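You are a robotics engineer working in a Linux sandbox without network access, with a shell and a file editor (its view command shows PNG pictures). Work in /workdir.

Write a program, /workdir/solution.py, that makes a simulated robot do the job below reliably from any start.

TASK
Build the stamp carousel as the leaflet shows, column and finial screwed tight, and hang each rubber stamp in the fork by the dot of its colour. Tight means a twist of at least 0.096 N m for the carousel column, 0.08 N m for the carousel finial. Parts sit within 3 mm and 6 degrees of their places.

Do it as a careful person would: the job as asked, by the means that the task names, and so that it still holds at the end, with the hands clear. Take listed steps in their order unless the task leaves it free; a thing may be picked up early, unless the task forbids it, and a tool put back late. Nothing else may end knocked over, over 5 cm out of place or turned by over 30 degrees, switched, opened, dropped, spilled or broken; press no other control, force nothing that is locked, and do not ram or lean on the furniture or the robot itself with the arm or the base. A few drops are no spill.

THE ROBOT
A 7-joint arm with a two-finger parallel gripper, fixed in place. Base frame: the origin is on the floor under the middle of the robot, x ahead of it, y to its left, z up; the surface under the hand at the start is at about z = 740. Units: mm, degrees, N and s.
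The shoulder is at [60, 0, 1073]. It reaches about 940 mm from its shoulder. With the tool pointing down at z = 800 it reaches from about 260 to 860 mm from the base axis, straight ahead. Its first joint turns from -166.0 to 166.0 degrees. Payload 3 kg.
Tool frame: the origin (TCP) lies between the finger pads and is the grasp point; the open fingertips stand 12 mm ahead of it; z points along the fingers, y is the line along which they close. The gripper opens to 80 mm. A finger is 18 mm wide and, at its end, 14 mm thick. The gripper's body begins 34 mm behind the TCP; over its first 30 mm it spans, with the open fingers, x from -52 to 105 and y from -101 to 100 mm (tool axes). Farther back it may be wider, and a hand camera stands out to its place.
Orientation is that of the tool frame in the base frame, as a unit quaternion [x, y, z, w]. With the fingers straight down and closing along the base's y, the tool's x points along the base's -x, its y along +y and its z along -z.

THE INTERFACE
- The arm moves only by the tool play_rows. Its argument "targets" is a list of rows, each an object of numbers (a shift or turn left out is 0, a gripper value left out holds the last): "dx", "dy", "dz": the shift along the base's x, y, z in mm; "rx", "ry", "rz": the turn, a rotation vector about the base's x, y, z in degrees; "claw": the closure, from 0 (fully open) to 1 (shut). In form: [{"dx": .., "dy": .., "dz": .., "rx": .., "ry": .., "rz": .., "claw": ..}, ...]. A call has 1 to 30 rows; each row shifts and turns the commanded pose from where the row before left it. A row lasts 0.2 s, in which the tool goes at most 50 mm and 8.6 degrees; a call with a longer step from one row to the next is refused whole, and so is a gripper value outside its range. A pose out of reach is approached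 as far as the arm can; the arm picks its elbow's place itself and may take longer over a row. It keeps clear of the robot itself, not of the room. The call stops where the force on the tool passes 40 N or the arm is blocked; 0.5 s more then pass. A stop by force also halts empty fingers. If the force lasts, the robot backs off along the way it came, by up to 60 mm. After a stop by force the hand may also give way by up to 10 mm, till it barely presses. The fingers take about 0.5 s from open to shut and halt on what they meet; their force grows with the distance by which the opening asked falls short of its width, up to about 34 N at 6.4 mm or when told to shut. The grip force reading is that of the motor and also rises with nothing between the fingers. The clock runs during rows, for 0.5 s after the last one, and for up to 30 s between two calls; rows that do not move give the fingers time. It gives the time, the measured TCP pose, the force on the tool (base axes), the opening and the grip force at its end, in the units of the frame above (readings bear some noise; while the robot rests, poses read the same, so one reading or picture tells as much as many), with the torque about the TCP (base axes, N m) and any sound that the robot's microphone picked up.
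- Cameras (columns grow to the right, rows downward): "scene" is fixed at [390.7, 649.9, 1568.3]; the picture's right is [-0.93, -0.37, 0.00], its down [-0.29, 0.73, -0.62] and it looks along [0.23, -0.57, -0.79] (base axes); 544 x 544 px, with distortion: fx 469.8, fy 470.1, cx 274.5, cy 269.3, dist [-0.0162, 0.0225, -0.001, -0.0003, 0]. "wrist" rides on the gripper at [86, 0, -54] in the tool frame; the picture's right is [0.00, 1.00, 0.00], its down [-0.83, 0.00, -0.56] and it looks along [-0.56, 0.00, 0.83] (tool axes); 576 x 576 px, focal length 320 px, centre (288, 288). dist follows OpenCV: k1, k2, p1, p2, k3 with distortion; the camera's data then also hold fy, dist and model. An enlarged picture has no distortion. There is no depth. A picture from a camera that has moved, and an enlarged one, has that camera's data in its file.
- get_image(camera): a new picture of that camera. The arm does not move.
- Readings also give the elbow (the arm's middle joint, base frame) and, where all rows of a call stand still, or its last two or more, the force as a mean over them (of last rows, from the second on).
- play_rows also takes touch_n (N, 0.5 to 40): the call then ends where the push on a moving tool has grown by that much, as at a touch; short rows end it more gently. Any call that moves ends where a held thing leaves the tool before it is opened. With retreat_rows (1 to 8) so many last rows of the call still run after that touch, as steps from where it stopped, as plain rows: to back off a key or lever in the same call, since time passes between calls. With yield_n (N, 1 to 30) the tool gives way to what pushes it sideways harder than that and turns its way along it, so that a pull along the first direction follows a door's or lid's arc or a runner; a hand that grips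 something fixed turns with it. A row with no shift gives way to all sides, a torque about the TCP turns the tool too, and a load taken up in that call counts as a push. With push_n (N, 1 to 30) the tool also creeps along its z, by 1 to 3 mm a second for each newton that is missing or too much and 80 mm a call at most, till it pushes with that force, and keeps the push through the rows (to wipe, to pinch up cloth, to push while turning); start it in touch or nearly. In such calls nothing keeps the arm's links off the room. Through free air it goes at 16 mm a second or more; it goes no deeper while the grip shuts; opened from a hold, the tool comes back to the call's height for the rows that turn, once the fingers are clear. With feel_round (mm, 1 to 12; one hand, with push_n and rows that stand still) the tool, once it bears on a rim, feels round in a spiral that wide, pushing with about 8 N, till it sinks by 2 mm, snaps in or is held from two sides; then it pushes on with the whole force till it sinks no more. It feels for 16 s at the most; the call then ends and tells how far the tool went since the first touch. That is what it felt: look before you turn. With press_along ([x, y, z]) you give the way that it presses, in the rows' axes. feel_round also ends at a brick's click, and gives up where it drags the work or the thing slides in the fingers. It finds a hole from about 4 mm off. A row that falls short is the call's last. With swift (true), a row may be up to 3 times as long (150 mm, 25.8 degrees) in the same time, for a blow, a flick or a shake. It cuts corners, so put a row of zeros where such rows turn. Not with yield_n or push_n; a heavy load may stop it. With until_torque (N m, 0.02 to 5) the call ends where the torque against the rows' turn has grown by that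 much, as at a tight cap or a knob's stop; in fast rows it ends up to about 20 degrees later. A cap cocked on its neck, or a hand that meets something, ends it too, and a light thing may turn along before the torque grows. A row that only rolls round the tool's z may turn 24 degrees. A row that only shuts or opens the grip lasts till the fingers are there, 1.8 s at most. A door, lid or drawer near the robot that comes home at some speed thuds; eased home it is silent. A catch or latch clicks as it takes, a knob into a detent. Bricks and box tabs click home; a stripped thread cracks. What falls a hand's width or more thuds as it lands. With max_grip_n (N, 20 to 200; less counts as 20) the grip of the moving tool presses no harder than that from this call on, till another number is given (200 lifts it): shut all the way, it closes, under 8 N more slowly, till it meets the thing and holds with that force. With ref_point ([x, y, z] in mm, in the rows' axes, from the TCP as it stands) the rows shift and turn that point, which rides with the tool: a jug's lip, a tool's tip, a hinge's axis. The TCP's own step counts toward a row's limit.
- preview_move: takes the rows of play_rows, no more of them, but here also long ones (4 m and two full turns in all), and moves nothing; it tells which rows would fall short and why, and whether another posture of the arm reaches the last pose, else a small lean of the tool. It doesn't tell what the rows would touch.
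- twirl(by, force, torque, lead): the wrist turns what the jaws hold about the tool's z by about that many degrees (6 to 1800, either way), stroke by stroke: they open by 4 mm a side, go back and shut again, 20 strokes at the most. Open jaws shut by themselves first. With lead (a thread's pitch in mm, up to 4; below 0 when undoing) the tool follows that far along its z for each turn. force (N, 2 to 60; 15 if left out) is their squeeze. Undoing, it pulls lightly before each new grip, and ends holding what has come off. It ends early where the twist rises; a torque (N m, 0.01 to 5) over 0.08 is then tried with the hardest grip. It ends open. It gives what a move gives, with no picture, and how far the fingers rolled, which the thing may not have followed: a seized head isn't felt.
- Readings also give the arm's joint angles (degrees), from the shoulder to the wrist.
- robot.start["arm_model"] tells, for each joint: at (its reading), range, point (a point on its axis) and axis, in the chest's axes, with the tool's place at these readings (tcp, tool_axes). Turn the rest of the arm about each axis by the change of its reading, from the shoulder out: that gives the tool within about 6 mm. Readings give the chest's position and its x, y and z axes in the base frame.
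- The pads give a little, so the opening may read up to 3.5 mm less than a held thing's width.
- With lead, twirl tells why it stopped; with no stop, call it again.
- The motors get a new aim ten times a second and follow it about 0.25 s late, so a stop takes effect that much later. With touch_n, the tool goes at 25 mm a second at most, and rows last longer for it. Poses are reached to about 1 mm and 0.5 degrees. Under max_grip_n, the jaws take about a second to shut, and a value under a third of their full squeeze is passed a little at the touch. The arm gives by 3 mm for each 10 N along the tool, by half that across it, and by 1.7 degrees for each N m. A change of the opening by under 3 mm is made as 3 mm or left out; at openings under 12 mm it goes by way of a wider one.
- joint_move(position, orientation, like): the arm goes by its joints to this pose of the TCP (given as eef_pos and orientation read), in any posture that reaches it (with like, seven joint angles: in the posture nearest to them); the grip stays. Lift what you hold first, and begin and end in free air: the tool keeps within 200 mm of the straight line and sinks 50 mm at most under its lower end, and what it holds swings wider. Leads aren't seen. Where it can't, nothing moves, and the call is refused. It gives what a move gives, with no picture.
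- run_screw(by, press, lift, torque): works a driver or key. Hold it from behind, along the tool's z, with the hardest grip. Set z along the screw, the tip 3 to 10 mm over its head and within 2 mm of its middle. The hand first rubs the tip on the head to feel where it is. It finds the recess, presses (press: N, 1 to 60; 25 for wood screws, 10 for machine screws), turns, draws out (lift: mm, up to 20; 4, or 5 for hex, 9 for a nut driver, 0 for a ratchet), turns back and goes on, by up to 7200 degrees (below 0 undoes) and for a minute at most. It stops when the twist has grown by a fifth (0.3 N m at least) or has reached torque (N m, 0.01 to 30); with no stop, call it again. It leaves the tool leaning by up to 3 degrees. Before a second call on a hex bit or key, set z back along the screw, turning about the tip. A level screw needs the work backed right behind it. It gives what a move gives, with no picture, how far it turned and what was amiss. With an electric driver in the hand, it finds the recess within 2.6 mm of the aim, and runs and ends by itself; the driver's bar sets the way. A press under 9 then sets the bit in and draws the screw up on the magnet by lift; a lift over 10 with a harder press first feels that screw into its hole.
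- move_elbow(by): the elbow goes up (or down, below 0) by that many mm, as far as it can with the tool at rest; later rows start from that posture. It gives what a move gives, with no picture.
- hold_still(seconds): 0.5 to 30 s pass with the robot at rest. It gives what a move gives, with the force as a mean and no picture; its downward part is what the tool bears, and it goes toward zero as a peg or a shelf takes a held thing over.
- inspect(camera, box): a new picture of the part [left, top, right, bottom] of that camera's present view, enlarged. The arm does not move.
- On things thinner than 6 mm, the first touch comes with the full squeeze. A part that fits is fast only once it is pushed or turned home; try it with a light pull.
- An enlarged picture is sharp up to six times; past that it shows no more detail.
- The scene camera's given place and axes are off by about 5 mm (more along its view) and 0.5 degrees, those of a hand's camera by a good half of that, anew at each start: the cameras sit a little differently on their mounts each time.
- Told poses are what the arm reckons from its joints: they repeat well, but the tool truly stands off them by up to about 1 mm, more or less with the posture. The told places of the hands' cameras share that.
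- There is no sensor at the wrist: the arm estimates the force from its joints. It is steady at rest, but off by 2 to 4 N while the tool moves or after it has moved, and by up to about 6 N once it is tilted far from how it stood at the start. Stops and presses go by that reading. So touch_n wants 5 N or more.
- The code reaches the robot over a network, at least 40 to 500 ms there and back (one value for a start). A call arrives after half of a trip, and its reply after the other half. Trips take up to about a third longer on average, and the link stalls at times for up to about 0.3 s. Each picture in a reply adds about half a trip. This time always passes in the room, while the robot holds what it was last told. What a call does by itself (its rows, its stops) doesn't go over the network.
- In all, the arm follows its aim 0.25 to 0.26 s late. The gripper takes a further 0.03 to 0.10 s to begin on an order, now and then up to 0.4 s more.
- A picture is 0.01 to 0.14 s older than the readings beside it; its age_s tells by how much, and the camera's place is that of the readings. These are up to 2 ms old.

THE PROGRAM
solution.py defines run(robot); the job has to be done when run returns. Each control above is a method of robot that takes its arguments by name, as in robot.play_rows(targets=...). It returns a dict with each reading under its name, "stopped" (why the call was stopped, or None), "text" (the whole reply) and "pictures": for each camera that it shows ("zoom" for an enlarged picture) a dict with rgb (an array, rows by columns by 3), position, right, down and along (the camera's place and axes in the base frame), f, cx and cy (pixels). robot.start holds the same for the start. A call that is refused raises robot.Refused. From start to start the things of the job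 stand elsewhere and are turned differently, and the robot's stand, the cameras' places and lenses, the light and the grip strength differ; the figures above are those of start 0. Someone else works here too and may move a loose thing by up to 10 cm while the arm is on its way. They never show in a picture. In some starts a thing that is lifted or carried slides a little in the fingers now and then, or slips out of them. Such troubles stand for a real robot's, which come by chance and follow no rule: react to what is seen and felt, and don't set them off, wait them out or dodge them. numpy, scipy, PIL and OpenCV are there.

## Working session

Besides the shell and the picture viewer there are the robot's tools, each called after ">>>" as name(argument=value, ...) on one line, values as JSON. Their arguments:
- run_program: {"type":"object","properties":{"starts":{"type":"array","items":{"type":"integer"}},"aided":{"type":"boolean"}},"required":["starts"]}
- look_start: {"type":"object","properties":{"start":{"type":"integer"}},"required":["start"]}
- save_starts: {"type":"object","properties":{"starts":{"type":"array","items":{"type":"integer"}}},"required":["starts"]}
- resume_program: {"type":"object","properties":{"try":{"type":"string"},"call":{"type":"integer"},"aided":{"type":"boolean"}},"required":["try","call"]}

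Start 0 reads:
time_s: 0.0
eef_pos: [546.4, 47.1, 1076.8]
orientation: [0.0, 1.0, 0.0, 0.0]
wrist_force: [0.0, 0.0, 0.0]
wrist_torque: [0.0, 0.0, 0.0]
width: 80.1
finger_force: 0.1
joint angles: [5.5, -10.2, 0.1, 129.3, 0.0, 60.9, 5.5]
elbow: [85.1, 3.1, 1399.1]
chest position: [0.0, -0.1, 1073.0]
chest axes: [[1.0, -0.0002, 0.0], [0.0002, 1.0, 0.0], [0.0, 0.0, 1.0]]
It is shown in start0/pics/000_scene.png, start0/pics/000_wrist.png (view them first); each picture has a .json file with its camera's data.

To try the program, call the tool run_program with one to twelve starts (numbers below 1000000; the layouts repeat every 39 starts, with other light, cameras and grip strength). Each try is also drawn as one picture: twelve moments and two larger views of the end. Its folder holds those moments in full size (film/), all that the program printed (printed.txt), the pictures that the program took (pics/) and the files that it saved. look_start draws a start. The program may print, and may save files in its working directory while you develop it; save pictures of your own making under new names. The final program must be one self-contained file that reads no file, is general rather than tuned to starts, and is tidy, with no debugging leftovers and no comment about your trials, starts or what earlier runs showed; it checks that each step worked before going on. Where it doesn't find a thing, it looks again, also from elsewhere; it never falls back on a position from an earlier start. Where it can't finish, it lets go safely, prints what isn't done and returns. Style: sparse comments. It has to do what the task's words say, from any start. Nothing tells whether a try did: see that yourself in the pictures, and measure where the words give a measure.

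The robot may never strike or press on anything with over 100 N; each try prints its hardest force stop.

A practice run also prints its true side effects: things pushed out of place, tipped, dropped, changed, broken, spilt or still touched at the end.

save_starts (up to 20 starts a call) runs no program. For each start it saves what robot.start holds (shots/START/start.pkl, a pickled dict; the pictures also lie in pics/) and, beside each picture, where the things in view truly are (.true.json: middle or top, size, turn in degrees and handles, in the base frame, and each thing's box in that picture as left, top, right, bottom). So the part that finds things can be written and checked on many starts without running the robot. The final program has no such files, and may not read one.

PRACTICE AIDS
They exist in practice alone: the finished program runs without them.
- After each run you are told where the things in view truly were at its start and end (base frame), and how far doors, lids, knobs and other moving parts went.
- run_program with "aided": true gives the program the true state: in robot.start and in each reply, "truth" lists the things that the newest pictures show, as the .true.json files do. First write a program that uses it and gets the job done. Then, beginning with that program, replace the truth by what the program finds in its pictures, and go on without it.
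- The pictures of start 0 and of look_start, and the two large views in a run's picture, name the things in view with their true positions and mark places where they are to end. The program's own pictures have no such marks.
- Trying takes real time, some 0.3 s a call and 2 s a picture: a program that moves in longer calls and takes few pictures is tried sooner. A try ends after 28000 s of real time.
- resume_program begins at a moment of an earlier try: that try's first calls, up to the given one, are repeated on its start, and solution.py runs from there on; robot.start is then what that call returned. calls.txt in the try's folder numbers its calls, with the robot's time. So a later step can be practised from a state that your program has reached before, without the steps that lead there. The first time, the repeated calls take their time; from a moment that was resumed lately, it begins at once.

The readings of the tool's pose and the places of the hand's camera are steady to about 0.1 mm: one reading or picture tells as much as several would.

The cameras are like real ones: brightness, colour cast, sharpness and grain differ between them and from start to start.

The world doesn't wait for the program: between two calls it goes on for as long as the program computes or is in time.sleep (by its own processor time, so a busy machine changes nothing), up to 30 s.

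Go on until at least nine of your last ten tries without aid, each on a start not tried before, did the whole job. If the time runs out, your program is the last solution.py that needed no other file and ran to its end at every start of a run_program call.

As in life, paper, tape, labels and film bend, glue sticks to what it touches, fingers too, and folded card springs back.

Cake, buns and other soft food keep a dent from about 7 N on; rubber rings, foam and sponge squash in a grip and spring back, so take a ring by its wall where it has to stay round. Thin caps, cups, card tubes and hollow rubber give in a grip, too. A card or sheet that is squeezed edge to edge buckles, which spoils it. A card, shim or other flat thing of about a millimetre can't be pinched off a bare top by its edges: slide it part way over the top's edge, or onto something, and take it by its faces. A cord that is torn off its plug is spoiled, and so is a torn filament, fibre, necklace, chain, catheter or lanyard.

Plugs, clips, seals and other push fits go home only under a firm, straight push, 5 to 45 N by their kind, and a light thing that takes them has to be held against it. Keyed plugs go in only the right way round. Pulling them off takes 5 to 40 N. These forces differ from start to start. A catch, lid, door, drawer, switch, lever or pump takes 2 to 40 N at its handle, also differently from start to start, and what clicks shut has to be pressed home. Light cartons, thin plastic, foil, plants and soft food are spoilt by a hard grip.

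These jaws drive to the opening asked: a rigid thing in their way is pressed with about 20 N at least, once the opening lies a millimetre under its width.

```bash
cd /workdir; ls -laR . | head -50; cat start0/pics/*.json; nproc; free -g; python3 -c "import cv2, scipy, numpy; print(cv2.__version__, scipy.__version__, numpy.__version__)"; pip list 2>/dev/null
```

```text
.:
total 16
drwxr-xr-x  4 agent agent 4096 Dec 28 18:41 .
drwxr-xr-x 22 root  root  4096 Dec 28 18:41 ..
drwxr-xr-x  2 agent agent 4096 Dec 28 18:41 pics
drwxr-xr-x  3 agent agent 4096 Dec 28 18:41 start0

./pics:
total 8
drwxr-xr-x 2 agent agent 4096 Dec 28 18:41 .
drwxr-xr-x 4 agent agent 4096 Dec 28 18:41 ..

./start0:
total 12
drwxr-xr-x 3 agent agent 4096 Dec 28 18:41 .
drwxr-xr-x 4 agent agent 4096 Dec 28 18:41 ..
drwxr-xr-x 2 agent agent 4096 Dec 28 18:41 pics

./start0/pics:
total 840
drwxr-xr-x 2 agent agent   4096 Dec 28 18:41 .
drwxr-xr-x 3 agent agent   4096 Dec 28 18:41 ..
-rw-r--r-- 1 agent agent    275 Jan  1  1970 000_scene.json
-rw-r--r-- 1 agent agent 383632 Jan  1  1970 000_scene.png
-rw-r--r-- 1 agent agent    193 Jan  1  1970 000_wrist.json
-rw-r--r-- 1 agent agent 456627 Jan  1  1970 000_wrist.png
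{"position": [390.7, 649.9, 1568.3], "right": [-0.9286, -0.3712, 0.0], "down": [-0.2914, 0.7291, -0.6193], "along": [0.2299, -0.575, -0.7852], "f": 469.8, "cx": 274.5, "cy": 269.3, "fy": 470.1, "dist": [-0.0162, 0.0225, -0.001, -0.0003, 0], "model": "radial", "age_s": 0.087}{"position": [460.6, 47.3, 1130.3], "right": [0.0002, 1.0, -0.0031], "down": [0.8267, 0.0015, 0.5627], "along": [0.5627, -0.0026, -0.8267], "f": 320.2, "cx": 288.0, "cy": 288.0, "age_s": 0.101}2
               total        used        free      shared  buff/cache   available
Mem:               3           0           3           0           0           3
Swap:              0           0           0
4.12.0 1.16.1 2.3.5
```

View /workdir/start0/pics/000_scene.png

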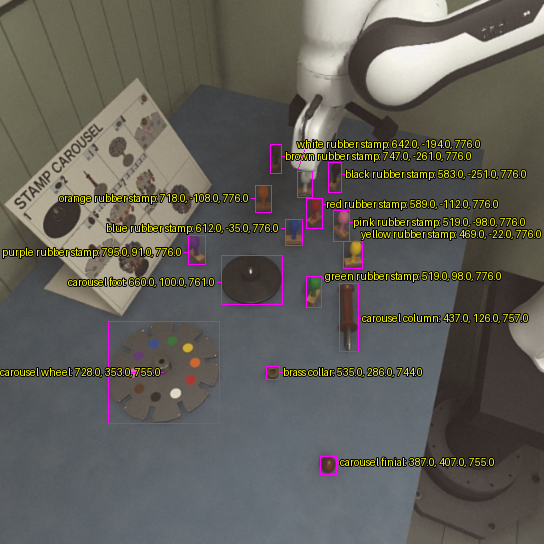

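View /workdir/start0/pics/000_wrist.png

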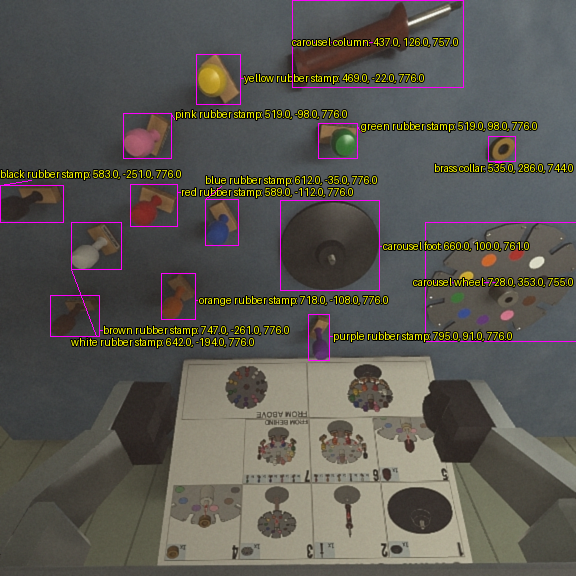

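>>> save_starts(starts=[0,1,2,3,4,5,6,7,8,9,10,11,12,13,14,15,16,17,18,19])

```text
shots/0: start.pkl, pics/000_scene.true.json, pics/000_wrist.true.json
shots/1: start.pkl, pics/000_scene.true.json, pics/000_wrist.true.json
shots/2: start.pkl, pics/000_scene.true.json, pics/000_wrist.true.json
shots/3: start.pkl, pics/000_scene.true.json, pics/000_wrist.true.json
shots/4: start.pkl, pics/000_scene.true.json, pics/000_wrist.true.json
shots/5: start.pkl, pics/000_scene.true.json, pics/000_wrist.true.json
shots/6: start.pkl, pics/000_scene.true.json, pics/000_wrist.true.json
shots/7: start.pkl, pics/000_scene.true.json, pics/000_wrist.true.json
shots/8: start.pkl, pics/000_scene.true.json, pics/000_wrist.true.json
shots/9: start.pkl, pics/000_scene.true.json, pics/000_wrist.true.json
shots/10: start.pkl, pics/000_scene.true.json, pics/000_wrist.true.json
shots/11: start.pkl, pics/000_scene.true.json, pics/000_wrist.true.json
shots/12: start.pkl, pics/000_scene.true.json, pics/000_wrist.true.json
shots/13: start.pkl, pics/000_scene.true.json, pics/000_wrist.true.json
shots/14: start.pkl, pics/000_scene.true.json, pics/000_wrist.true.json
shots/15: start.pkl, pics/000_scene.true.json, pics/000_wrist.true.json
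shots/16: start.pkl, pics/000_scene.true.json, pics/000_wrist.true.json
shots/17: start.pkl, pics/000_scene.true.json, pics/000_wrist.true.json
shots/18: start.pkl, pics/000_scene.true.json, pics/000_wrist.true.json
shots/19: start.pkl, pics/000_scene.true.json, pics/000_wrist.true.json
```

>>> look_start(start=1)

```text
time_s: 0.0
eef_pos: [473.6, -105.8, 1000.0]
orientation: [0.0, 1.0, 0.0, 0.0]
wrist_force: [0.0, 0.0, 0.0]
wrist_torque: [0.0, 0.0, 0.0]
width: 80.0
finger_force: 0.2
joint angles: [7.6, -16.4, -21.9, 146.6, -8.0, 48.9, -8.2]
elbow: [49.0, -33.0, 1398.2]
chest position: [-0.0, 0.2, 1072.8]
chest axes: [[1.0, -0.0002, 0.0], [0.0002, 1.0, 0.0], [0.0, 0.0, 1.0]]
pictures: runs/002_start1/pics/000_scene.png, runs/002_start1/pics/000_wrist.png
```

```bash
cd /workdir; ls -R shots/0 runs; cat shots/0/pics/000_scene.true.json; echo; python3 -c "
import pickle
d=pickle.load(open('shots/0/start.pkl','rb'))
for k,v in d.items():
    if k=='pictures':
        for c,p in v.items(): print(c,{a:(b if a!='rgb' else b.shape) for a,b in p.items()})
    else: print(k,repr(v))
"
```

```text
runs:
002_start1

runs/002_start1:
pics

runs/002_start1/pics:
000_scene.json
000_scene.png
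000_wrist.json
000_wrist.png

shots/0:
pics
start.pkl

shots/0/pics:
000_scene.json
000_scene.png
000_scene.true.json
000_wrist.json
000_wrist.png
000_wrist.true.json
{"time_s": 0.0, "things": [{"name": "carousel wheel", "centre": [728.0, 353.0, 755.0], "size": [208.0, 206.0, 30.0], "yaw": -93.0, "tilt": 0, "foot_top_z": [740.0, 770.0], "box": [108, 321, 219, 423]}, {"name": "brass collar", "centre": [535.0, 286.0, 744.0], "size": [22.0, 22.0, 9.0], "yaw": -84.0, "tilt": 0, "foot_top_z": [740.0, 749.0], "box": [266, 366, 279, 379]}, {"name": "red rubber stamp", "centre": [589.0, -112.0, 776.0], "size": [38.0, 24.0, 72.0], "yaw": 65.0, "tilt": 0, "foot_top_z": [740.0, 812.0], "box": [306, 198, 322, 228]}, {"name": "orange rubber stamp", "centre": [718.0, -108.0, 776.0], "size": [38.0, 24.0, 72.0], "yaw": 27.0, "tilt": 0, "foot_top_z": [740.0, 812.0], "box": [255, 185, 271, 212]}, {"name": "yellow rubber stamp", "centre": [469.0, -22.0, 776.0], "size": [38.0, 24.0, 72.0], "yaw": 31.0, "tilt": 0, "foot_top_z": [740.0, 812.0], "box": [343, 241, 362, 268]}, {"name": "green rubber stamp", "centre": [519.0, 98.0, 776.0], "size": [38.0, 24.0, 72.0], "yaw": -95.0, "tilt": 0, "foot_top_z": [740.0, 812.0], "box": [306, 276, 321, 307]}, {"name": "blue rubber stamp", "centre": [612.0, -35.0, 776.0], "size": [38.0, 24.0, 72.0], "yaw": 25.0, "tilt": 0, "foot_top_z": [740.0, 812.0], "box": [285, 219, 302, 245]}, {"name": "purple rubber stamp", "centre": [795.0, 91.0, 776.0], "size": [38.0, 24.0, 72.0], "yaw": -24.0, "tilt": 0, "foot_top_z": [740.0, 812.0], "box": [188, 235, 205, 264]}, {"name": "pink rubber stamp", "centre": [519.0, -98.0, 776.0], "size": [38.0, 24.0, 72.0], "yaw": 148.0, "tilt": 0, "foot_top_z": [740.0, 812.0], "box": [333, 210, 349, 241]}, {"name": "brown rubber stamp",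 "centre": [747.0, -261.0, 776.0], "size": [38.0, 24.0, 72.0], "yaw": -86.0, "tilt": 0, "foot_top_z": [740.0, 812.0], "box": [270, 144, 281, 173]}, {"name": "black rubber stamp", "centre": [583.0, -251.0, 776.0], "size": [38.0, 24.0, 72.0], "yaw": 90.0, "tilt": 0, "foot_top_z": [740.0, 812.0], "box": [328, 162, 341, 192]}, {"name": "white rubber stamp", "centre": [642.0, -194.0, 776.0], "size": [38.0, 24.0, 72.0], "yaw": -161.0, "tilt": 0, "foot_top_z": [740.0, 812.0], "box": [297, 171, 312, 197]}, {"name": "carousel column", "centre": [437.0, 126.0, 757.0], "size": [36.0, 36.0, 151.0], "yaw": -72.0, "tilt": 88, "foot_top_z": [737.0, 778.0], "box": [339, 283, 358, 351]}, {"name": "carousel finial", "centre": [387.0, 407.0, 755.0], "size": [25.0, 25.0, 30.0], "yaw": -166.0, "tilt": 0, "foot_top_z": [740.0, 770.0], "box": [320, 456, 336, 474]}, {"name": "carousel foot", "centre": [660.0, 100.0, 761.0], "size": [132.0, 132.0, 42.0], "yaw": -90.0, "tilt": 0, "foot_top_z": [740.0, 782.0], "box": [221, 255, 282, 304]}]}
stopped None
text 'time_s: 0.0\neef_pos: [546.4, 47.1, 1076.8]\norientation: [0.0, 1.0, 0.0, 0.0]\nwrist_force: [0.0, 0.0, 0.0]\nwrist_torque: [0.0, 0.0, 0.0]\nwidth: 80.1\nfinger_force: 0.1\njoint angles: [5.5, -10.2, 0.1, 129.3, 0.0, 60.9, 5.5]\nelbow: [85.1, 3.1, 1399.1]\nchest position: [0.0, -0.1, 1073.0]\nchest axes: [[1.0, -0.0002, 0.0], [0.0002, 1.0, 0.0], [0.0, 0.0, 1.0]]'
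time_s 0.0
eef_pos [546.4, 47.1, 1076.8]
orientation [0.0, 1.0, 0.0, 0.0]
wrist_force [0.0, 0.0, 0.0]
wrist_torque [0.0, 0.0, 0.0]
width 80.1
finger_force 0.1
joint angles [5.5, -10.2, 0.1, 129.3, 0.0, 60.9, 5.5]
elbow [85.1, 3.1, 1399.1]
chest position [0.0, -0.1, 1073.0]
chest axes [[1.0, -0.0002, 0.0], [0.0002, 1.0, 0.0], [0.0, 0.0, 1.0]]
scene {'position': array([ 390.7,  649.9, 1568.3]), 'right': array([-0.9286, -0.3712,  0.    ]), 'down': array([-0.2914,  0.7291, -0.6193]), 'along': array([ 0.2299, -0.575 , -0.7852]), 'f': 469.8, 'cx': 274.5, 'cy': 269.3, 'fy': 470.1, 'dist': array([-0.0162,  0.0225, -0.001 , -0.0003,  0.    ]), 'model': 'radial', 'age_s': 0.087, 'rgb': (544, 544, 3)}
wrist {'position': array([ 460.6,   47.3, 1130.3]), 'right': array([ 2.0e-04,  1.0e+00, -3.1e-03]), 'down': array([0.8267, 0.0015, 0.5627]), 'along': array([ 0.5627, -0.0026, -0.8267]), 'f': 320.2, 'cx': 288.0, 'cy': 288.0, 'age_s': 0.101, 'rgb': (576, 576, 3)}
arm_model {'at': [5.46, -10.2, 0.1, 129.33, -0.03, 60.92, 5.55], 'range': [[-164.0, 164.0], [-99.0, 99.0], [-164.0, 164.0], [6.0, 174.0], [-164.0, 164.0], [-33.0, 179.0], [-209.0, 119.0]], 'point': [[60.0, 0.0, 0.0], [60.0, 0.0, 0.0], [4.3, -5.3, 311.0], [85.1, 2.5, 325.6], [458.9, 38.9, 210.8], [458.9, 38.9, 210.8], [546.4, 47.4, 103.7]], 'axis': [[0.0, 0.0, 1.0], [-0.0952, 0.9955, 0.0], [-0.1763, -0.0169, 0.9842], [-0.097, 0.9953, -0.0003], [0.8695, 0.0846, -0.4867], [-0.0972, 0.9953, -0.0008], [-0.0008, -0.0009, -1.0]], 'slides': [False, False, False, False, False, False, False], 'tcp': [546.4, 47.3, 3.7], 'tool_axes': [[-1.0, -0.0006, 0.0008], [-0.0006, 1.0, -0.0009], [-0.0008, -0.0009, -1.0]]}
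```

View /workdir/runs/002_start1/pics/000_scene.png

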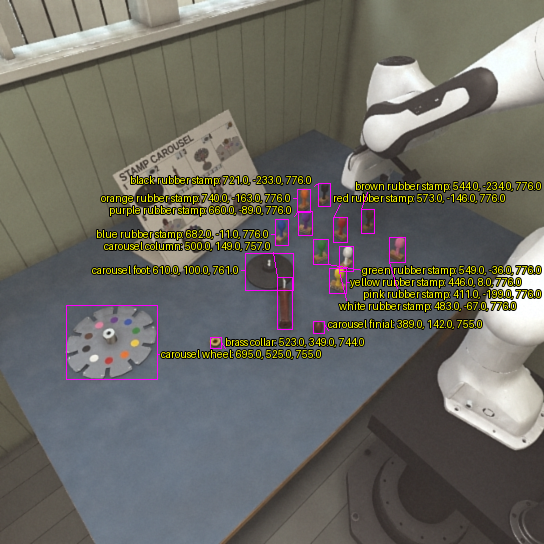

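>>> save_starts(starts=[20,21,22,23,24,25,26,27,28,29,30,31,32,33,34,35,36,37,38])

```text
shots/20: start.pkl, pics/000_scene.true.json, pics/000_wrist.true.json
shots/21: start.pkl, pics/000_scene.true.json, pics/000_wrist.true.json
shots/22: start.pkl, pics/000_scene.true.json, pics/000_wrist.true.json
shots/23: start.pkl, pics/000_scene.true.json, pics/000_wrist.true.json
shots/24: start.pkl, pics/000_scene.true.json, pics/000_wrist.true.json
shots/25: start.pkl, pics/000_scene.true.json, pics/000_wrist.true.json
shots/26: start.pkl, pics/000_scene.true.json, pics/000_wrist.true.json
shots/27: start.pkl, pics/000_scene.true.json, pics/000_wrist.true.json
shots/28: start.pkl, pics/000_scene.true.json, pics/000_wrist.true.json
shots/29: start.pkl, pics/000_scene.true.json, pics/000_wrist.true.json
shots/30: start.pkl, pics/000_scene.true.json, pics/000_wrist.true.json
shots/31: start.pkl, pics/000_scene.true.json, pics/000_wrist.true.json
shots/32: start.pkl, pics/000_scene.true.json, pics/000_wrist.true.json
shots/33: start.pkl, pics/000_scene.true.json, pics/000_wrist.true.json
shots/34: start.pkl, pics/000_scene.true.json, pics/000_wrist.true.json
shots/35: start.pkl, pics/000_scene.true.json, pics/000_wrist.true.json
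shots/36: start.pkl, pics/000_scene.true.json, pics/000_wrist.true.json
shots/37: start.pkl, pics/000_scene.true.json, pics/000_wrist.true.json
shots/38: start.pkl, pics/000_scene.true.json, pics/000_wrist.true.json
```

```bash
cd /workdir; cat > lay.py <<'E'
import json,pickle,numpy as np
from PIL import Image, ImageDraw
for s in range(39):
    t=json.load(open(f'shots/{s}/pics/000_scene.true.json'))['things']
    w=json.load(open(f'shots/{s}/pics/000_wrist.true.json'))['things']
    d=pickle.load(open(f'shots/{s}/start.pkl','rb'))
    D={x['name']:x for x in w}; D.update({x['name']:x for x in t})
    st=[k for k in D if 'stamp' in k]
    print(s,len(t),len(w),len(st),d['eef_pos'],d['chest position'],np.round(d['scene']['position'] if 'scene' in d else 0))
    for k in D:
        if 'stamp' not in k: print('    ',k,D[k]['centre'],D[k]['size'],D[k]['yaw'],D[k]['tilt'],D[k]['foot_top_z'])
    print('    ',set(tuple(D[k]['size']) for k in st),[k.split()[0] for k in st])
E
python3 lay.py | head -150
python3 - <<'E'
from PIL import Image
import pickle
for j in range(4):
    im=Image.new('RGB',(544*4,544*3))
    for i in range(12):
        s=j*12+i
        if s>38: break
        im.paste(Image.open(f'/workdir/shots/{s}/pics/000_scene.png'),(544*(i%4),544*(i//4)))
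    im.save(f'/workdir/pics/sc{j}.png')
E
```

```text
0 15 15 10 [546.4, 47.1, 1076.8] [0.0, -0.1, 1073.0] 0
     carousel wheel [728.0, 353.0, 755.0] [208.0, 206.0, 30.0] -93.0 0 [740.0, 770.0]
     brass collar [535.0, 286.0, 744.0] [22.0, 22.0, 9.0] -84.0 0 [740.0, 749.0]
     carousel column [437.0, 126.0, 757.0] [36.0, 36.0, 151.0] -72.0 88 [737.0, 778.0]
     carousel finial [387.0, 407.0, 755.0] [25.0, 25.0, 30.0] -166.0 0 [740.0, 770.0]
     carousel foot [660.0, 100.0, 761.0] [132.0, 132.0, 42.0] -90.0 0 [740.0, 782.0]
     {(38.0, 24.0, 72.0)} ['red', 'orange', 'yellow', 'green', 'blue', 'purple', 'pink', 'brown', 'black', 'white']
1 15 15 10 [473.6, -105.8, 1000.0] [-0.0, 0.2, 1072.8] 0
     carousel wheel [695.0, 525.0, 755.0] [208.0, 206.0, 30.0] -124.0 0 [740.0, 770.0]
     brass collar [523.0, 349.0, 744.0] [22.0, 22.0, 9.0] -147.0 0 [740.0, 749.0]
     carousel column [500.0, 149.0, 757.0] [36.0, 36.0, 151.0] 138.0 88 [737.0, 778.0]
     carousel finial [389.0, 142.0, 755.0] [25.0, 25.0, 30.0] -132.0 0 [740.0, 770.0]
     carousel foot [610.0, 100.0, 761.0] [132.0, 132.0, 42.0] -90.0 0 [740.0, 782.0]
     {(38.0, 24.0, 72.0)} ['red', 'orange', 'yellow', 'green', 'blue', 'purple', 'pink', 'brown', 'black', 'white']
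2 14 14 10 [437.7, -243.1, 1036.1] [-0.2, 0.0, 1073.1] 0
     carousel wheel [649.0, 473.0, 755.0] [208.0, 206.0, 30.0] 16.0 0 [740.0, 770.0]
     brass collar [371.0, 545.0, 744.0] [22.0, 22.0, 9.0] 108.0 0 [740.0, 749.0]
     carousel column [479.0, 429.0, 757.0] [36.0, 36.0, 151.0] -95.0 88 [737.0, 778.0]
     carousel finial [318.0, 343.0, 755.0] [25.0, 25.0, 30.0] -152.0 0 [740.0, 770.0]
     {(38.0, 24.0, 72.0)} ['red', 'orange', 'yellow', 'green', 'blue', 'purple', 'pink', 'brown', 'black', 'white']
3 14 14 10 [395.1, -254.7, 1003.7] [-0.2, 0.2, 1073.0] 0
     carousel wheel [727.0, 525.0, 755.0] [208.0, 206.0, 30.0] -5.0 0 [740.0, 770.0]
     brass collar [759.0, 231.0, 744.0] [22.0, 22.0, 9.0] 161.0 0 [740.0, 749.0]
     carousel column [484.0, 300.0, 757.0] [36.0, 36.0, 151.0] -178.0 88 [737.0, 778.0]
     carousel finial [545.0, 490.0, 755.0] [25.0, 25.0, 30.0] -18.0 0 [740.0, 770.0]
     {(38.0, 24.0, 72.0)} ['red', 'orange', 'yellow', 'green', 'blue', 'purple', 'pink', 'brown', 'black', 'white']
4 14 14 10 [181.4, 458.5, 986.9] [-0.1, -0.1, 1073.0] 0
     carousel wheel [398.0, 680.0, 755.0] [208.0, 206.0, 30.0] 48.0 0 [740.0, 770.0]
     brass collar [571.0, 604.0, 744.0] [22.0, 22.0, 9.0] -89.0 0 [740.0, 749.0]
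     carousel column [322.0, 413.0, 757.0] [36.0, 36.0, 151.0] 110.0 88 [737.0, 778.0]
     carousel finial [166.0, 661.0, 755.0] [25.0, 25.0, 30.0] -88.0 0 [740.0, 770.0]
     {(38.0, 24.0, 72.0)} ['red', 'orange', 'yellow', 'green', 'blue', 'purple', 'pink', 'brown', 'black', 'white']
5 14 14 10 [440.5, -203.1, 981.1] [0.0, 0.0, 1073.2] 0
     carousel wheel [707.0, 421.0, 755.0] [208.0, 206.0, 30.0] -157.0 0 [740.0, 770.0]
     brass collar [419.0, 150.0, 744.0] [22.0, 22.0, 9.0] -72.0 0 [740.0, 749.0]
     carousel column [459.0, 396.0, 757.0] [36.0, 36.0, 151.0] 173.0 88 [737.0, 778.0]
     carousel finial [649.0, 616.0, 755.0] [25.0, 25.0, 30.0] -50.0 0 [740.0, 770.0]
     {(38.0, 24.0, 72.0)} ['red', 'orange', 'yellow', 'green', 'blue', 'purple', 'pink', 'brown', 'black', 'white']
6 15 15 10 [469.2, -30.1, 984.8] [-0.2, 0.1, 1072.9] 0
     carousel wheel [771.0, 468.0, 755.0] [208.0, 206.0, 30.0] 33.0 0 [740.0, 770.0]
     brass collar [527.0, 123.0, 744.0] [22.0, 22.0, 9.0] 59.0 0 [740.0, 749.0]
     carousel column [569.0, 253.0, 757.0] [36.0, 36.0, 151.0] 4.0 88 [737.0, 778.0]
     carousel finial [580.0, 490.0, 755.0] [25.0, 25.0, 30.0] -21.0 0 [740.0, 770.0]
     carousel foot [710.0, 150.0, 761.0] [132.0, 132.0, 42.0] -90.0 0 [740.0, 782.0]
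     {(38.0, 24.0, 72.0)} ['red', 'orange', 'yellow', 'green', 'blue', 'purple', 'pink', 'brown', 'black', 'white']
7 15 15 10 [559.1, -21.5, 1064.9] [-0.0, 0.0, 1073.0] 0
     carousel wheel [651.0, 523.0, 755.0] [208.0, 206.0, 30.0] -82.0 0 [740.0, 770.0]
     brass collar [453.0, 89.0, 744.0] [22.0, 22.0, 9.0] -113.0 0 [740.0, 749.0]
     carousel column [459.0, 294.0, 757.0] [36.0, 36.0, 151.0] 25.0 88 [737.0, 778.0]
     carousel finial [320.0, 330.0, 755.0] [25.0, 25.0, 30.0] -148.0 0 [740.0, 770.0]
     carousel foot [610.0, 200.0, 761.0] [132.0, 132.0, 42.0] -90.0 0 [740.0, 782.0]
     {(38.0, 24.0, 72.0)} ['red', 'orange', 'yellow', 'green', 'blue', 'purple', 'pink', 'brown', 'black', 'white']
8 15 15 10 [305.6, 353.5, 979.1] [0.1, 0.0, 1073.2] 0
     carousel wheel [719.0, 550.0, 755.0] [208.0, 206.0, 30.0] -85.0 0 [740.0, 770.0]
     brass collar [457.0, 606.0, 744.0] [22.0, 22.0, 9.0] 157.0 0 [740.0, 749.0]
     carousel column [483.0, 219.0, 757.0] [36.0, 36.0, 151.0] 95.0 88 [737.0, 778.0]
     carousel finial [394.0, 366.0, 755.0] [25.0, 25.0, 30.0] -62.0 0 [740.0, 770.0]
     carousel foot [610.0, 200.0, 761.0] [132.0, 132.0, 42.0] -90.0 0 [740.0, 782.0]
     {(38.0, 24.0, 72.0)} ['red', 'orange', 'yellow', 'green', 'blue', 'purple', 'pink', 'brown', 'black', 'white']
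9 15 15 10 [359.5, -310.2, 1056.2] [-0.1, -0.1, 1073.0] 0
     carousel wheel [826.0, 175.0, 755.0] [208.0, 206.0, 30.0] 44.0 0 [740.0, 770.0]
     brass collar [636.0, 161.0, 744.0] [22.0, 22.0, 9.0] 148.0 0 [740.0, 749.0]
     carousel column [506.0, -62.0, 757.0] [36.0, 36.0, 151.0] 172.0 88 [737.0, 778.0]
     carousel finial [445.0, -3.0, 755.0] [25.0, 25.0, 30.0] -6.0 0 [740.0, 770.0]
     carousel foot [610.0, -200.0, 761.0] [132.0, 132.0, 42.0] -90.0 0 [740.0, 782.0]
     {(38.0, 24.0, 72.0)} ['red', 'orange', 'yellow', 'green', 'blue', 'purple', 'pink', 'brown', 'black', 'white']
10 14 14 10 [344.0, -177.4, 1083.5] [0.1, 0.1, 1073.0] 0
     carousel wheel [683.0, 552.0, 755.0] [208.0, 206.0, 30.0] 176.0 0 [740.0, 770.0]
     brass collar [409.0, 325.0, 744.0] [22.0, 22.0, 9.0] -59.0 0 [740.0, 749.0]
     carousel column [494.0, 382.0, 757.0] [36.0, 36.0, 151.0] -88.0 88 [737.0, 778.0]
     carousel finial [415.0, 506.0, 755.0] [25.0, 25.0, 30.0] -9.0 0 [740.0, 770.0]
     {(38.0, 24.0, 72.0)} ['red', 'orange', 'yellow', 'green', 'blue', 'purple', 'pink', 'brown', 'black', 'white']
11 15 15 10 [508.5, -38.9, 1070.3] [-0.1, 0.1, 1073.0] 0
     carousel wheel [626.0, 460.0, 755.0] [208.0, 206.0, 30.0] -177.0 0 [740.0, 770.0]
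     brass collar [444.0, 257.0, 744.0] [22.0, 22.0, 9.0] -104.0 0 [740.0, 749.0]
     carousel column [418.0, 462.0, 757.0] [36.0, 36.0, 151.0] 167.0 88 [737.0, 778.0]
     carousel finial [394.0, 547.0, 755.0] [25.0, 25.0, 30.0] -128.0 0 [740.0, 770.0]
     carousel foot [610.0, 250.0, 761.0] [132.0, 132.0, 42.0] -90.0 0 [740.0, 782.0]
     {(38.0, 24.0, 72.0)} ['red', 'orange', 'yellow', 'green', 'blue', 'purple', 'pink', 'brown', 'black', 'white']
12 15 15 10 [393.9, 114.3, 990.7] [-0.0, 0.1, 1073.0] 0
     carousel wheel [676.0, 472.0, 755.0] [208.0, 206.0, 30.0] 80.0 0 [740.0, 770.0]
     brass collar [537.0, 56.0, 744.0] [22.0, 22.0, 9.0] 23.0 0 [740.0, 749.0]
     carousel column [480.0, 193.0, 757.0] [36.0, 36.0, 151.0] 145.0 88 [737.0, 778.0]
     carousel finial [638.0, 278.0, 755.0] [25.0, 25.0, 30.0] 139.0 0 [740.0, 770.0]
     carousel foot [660.0, 150.0, 761.0] [132.0, 132.0, 42.0] -90.0 0 [740.0, 782.0]
     {(38.0, 24.0, 72.0)} ['red', 'orange', 'yellow', 'green', 'blue', 'purple', 'pink', 'brown', 'black', 'white']
13 14 14 10 [517.6, 213.3, 981.4] [-0.0, -0.1, 1072.9] 0
     carousel wheel [727.0, 553.0, 755.0] [208.0, 206.0, 30.0] 4.0 0 [740.0, 770.0]
     brass collar [446.0, 372.0, 744.0] [22.0, 22.0, 9.0] -68.0 0 [740.0, 749.0]
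     carousel column [458.0, 180.0, 757.0] [36.0, 36.0, 151.0] 23.0 88 [737.0, 778.0]
     carousel foot [660.0, 200.0, 761.0] [132.0, 132.0, 42.0] -90.0 0 [740.0, 782.0]
     {(38.0, 24.0, 72.0)} ['red', 'orange', 'yellow', 'green', 'blue', 'purple', 'pink', 'brown', 'black', 'white']
14 15 15 10 [454.4, 102.8, 1056.6] [0.0, 0.1, 1073.0] 0
     carousel wheel [686.0, 434.0, 755.0] [208.0, 206.0, 30.0] -170.0 0 [740.0, 770.0]
     brass collar [767.0, 189.0, 744.0] [22.0, 22.0, 9.0] 119.0 0 [740.0, 749.0]
     carousel column [416.0, 358.0, 757.0] [36.0, 36.0, 151.0] -174.0 88 [737.0, 778.0]
     carousel finial [346.0, 477.0, 755.0] [25.0, 25.0, 30.0] 58.0 0 [740.0, 770.0]
     carousel foot [610.0, 200.0, 761.0] [132.0, 132.0, 42.0] -90.0 0 [740.0, 782.0]
     {(38.0, 24.0, 72.0)} ['red', 'orange', 'yellow', 'green', 'blue', 'purple', 'pink', 'brown', 'black', 'white']
15 15 15 10 [528.1, -24.7, 1053.6] [-0.1, -0.0, 1073.1] 0
     carousel wheel [715.0, 525.0, 755.0] [208.0, 206.0, 30.0] -169.0 0 [740.0, 770.0]
     brass collar [545.0, 63.0, 744.0] [22.0, 22.0, 9.0] 15.0 0 [740.0, 749.0]
     carousel column [420.0, 303.0, 757.0] [36.0, 36.0, 151.0] 111.0 88 [737.0, 778.0]
     carousel finial [511.0, 403.0, 755.0] [25.0, 25.0, 30.0] -135.0 0 [740.0, 770.0]
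     carousel foot [660.0, 200.0, 761.0] [132.0, 132.0, 42.0] -90.0 0 [740.0, 782.0]
     {(38.0, 24.0, 72.0)} ['red', 'orange', 'yellow', 'green', 'blue', 'purple', 'pink', 'brown', 'black', 'white']
16 15 15 10 [412.8, 255.2, 991.0] [0.1, 0.1, 1072.9] 0
     carousel wheel [698.0, 440.0, 755.0] [208.0, 206.0, 30.0] 27.0 0 [740.0, 770.0]
     brass collar [716.0, 257.0, 744.0] [22.0, 22.0, 9.0] -90.0 0 [740.0, 749.0]
     carousel column [590.0, 165.0, 757.0] [36.0, 36.0, 151.0] 148.0 88 [737.0, 778.0]
     carousel finial [523.0, 269.0, 755.0] [25.0, 25.0, 30.0] 5.0 0 [740.0, 770.0]
     carousel foot [710.0, 100.0, 761.0] [132.0, 132.0, 42.0] -90.0 0 [740.0, 782.0]
     {(38.0, 24.0, 72.0)} ['red', 'orange', 'yellow', 'green', 'blue', 'purple', 'pink', 'brown', 'black', 'white']
17 15 15 10 [410.6, 380.8, 1005.4] [0.0, 0.1, 1072.9] 0
     carousel wheel [495.0, 568.0, 755.0] [208.0, 206.0, 30.0] -44.0 0 [740.0, 770.0]
     brass collar [457.0, 347.0, 744.0] [22.0, 22.0, 9.0] 174.0 0 [740.0, 749.0]
     carousel column [428.0, 332.0, 757.0] [36.0, 36.0, 151.0] 147.0 88 [737.0, 778.0]
     carousel finial [252.0, 506.0, 755.0] [25.0, 25.0, 30.0] -19.0 0 [740.0, 770.0]
     carousel foot [643.0, 361.0, 761.0] [132.0, 132.0, 42.0] -45.0 0 [740.0, 782.0]
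     {(38.0, 24.0, 72.0)} ['red', 'orange', 'yellow', 'green', 'blue', 'purple', 'pink', 'brown', 'black', 'white']
18 15 15 10 [380.6, 301.0, 1046.6] [0.1, 0.1, 1072.9] 0
     carousel wheel [677.0, 539.0, 755.0] [208.0, 206.0, 30.0] -93.0 0 [740.0, 770.0]
     brass collar [430.0, 272.0, 744.0] [22.0, 22.0, 9.0] -52.0 0 [740.0, 749.0]
     carousel column [644.0, 357.0, 757.0] [36.0, 36.0, 151.0] 35.0 88 [737.0, 778.0]
     carousel finial [497.0, 546.0, 755.0] [25.0, 25.0, 30.0] -168.0 0 [740.0, 770.0]
     carousel foot [660.0, 200.0, 761.0] [132.0, 132.0, 42.0] -90.0 0 [740.0, 782.0]
     {(38.0, 24.0, 72.0)} ['red', 'orange', 'yellow', 'green', 'blue', 'purple', 'pink', 'brown', 'black', 'white']
19 14 14 10 [464.5, 25.4, 1024.8] [-0.0, 0.1, 1073.0] 0
     carousel wheel [276.0, 819.0, 755.0] [208.0, 206.0, 30.0] -110.0 0 [740.0, 770.0]
     brass collar [450.0, 595.0, 744.0] [22.0, 22.0, 9.0] 56.0 0 [740.0, 749.0]
     carousel column [214.0, 533.0, 757.0] [36.0, 36.0, 151.0] 148.0 88 [737.0, 778.0]
     carousel finial [209.0, 644.0, 755.0] [25.0, 25.0, 30.0] 157.0 0 [740.0, 770.0]
     {(38.0, 24.0, 72.0)} ['red', 'orange', 'yellow', 'green', 'blue', 'purple', 'pink', 'brown', 'black', 'white']
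20 15 15 10 [391.0, 148.3, 1033.4] [0.1, -0.0, 1072.8] 0
     carousel wheel [679.0, 632.0, 755.0] [208.0, 206.0, 30.0] -124.0 0 [740.0, 770.0]
     brass collar [472.0, 262.0, 744.0] [22.0, 22.0, 9.0] 83.0 0 [740.0, 749.0]
     carousel column [551.0, 314.0, 815.0] [36.0, 36.0, 151.0] -129.0 0 [740.0, 891.0]
     carousel finial [431.0, 590.0, 755.0] [25.0, 25.0, 30.0] 51.0 0 [740.0, 770.0]
     carousel foot [610.0, 200.0, 761.0] [132.0, 132.0, 42.0] -90.0 0 [740.0, 782.0]
     {(38.0, 24.0, 72.0)} ['red', 'orange', 'yellow', 'green', 'blue', 'purple', 'pink', 'brown', 'black', 'white']
21 15 15 10 [397.7, 102.8, 1065.9] [0.0, -0.1, 1073.1] 0
     carousel wheel [672.0, 419.0, 755.0] [208.0, 206.0, 30.0] 69.0 0 [740.0, 770.0]
     brass collar [394.0, 388.0, 744.0] [22.0, 22.0, 9.0] -129.0 0 [740.0, 749.0]
     carousel column [408.0, 182.0, 757.0] [36.0, 36.0, 151.0] -158.0 88 [737.0, 778.0]
     carousel finial [397.0, 271.0, 755.0] [25.0, 25.0, 30.0] 97.0 0 [740.0, 770.0]
     carousel foot [610.0, 100.0, 761.0] [132.0, 132.0, 42.0] -90.0 0 [740.0, 782.0]
     {(38.0, 24.0, 72.0)} ['red', 'orange', 'yellow', 'green', 'blue', 'purple', 'pink', 'brown', 'black', 'white']
22 15 15 10 [490.4, 87.6, 1009.6] [-0.0, 0.1, 1073.0] 0
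     carousel wheel [689.0, 382.0, 755.0] [208.0, 206.0, 30.0] -7.0 0 [740.0, 770.0]
     brass collar [507.0, 144.0, 744.0] [22.0, 22.0, 9.0] -29.0 0 [740.0, 749.0]
```

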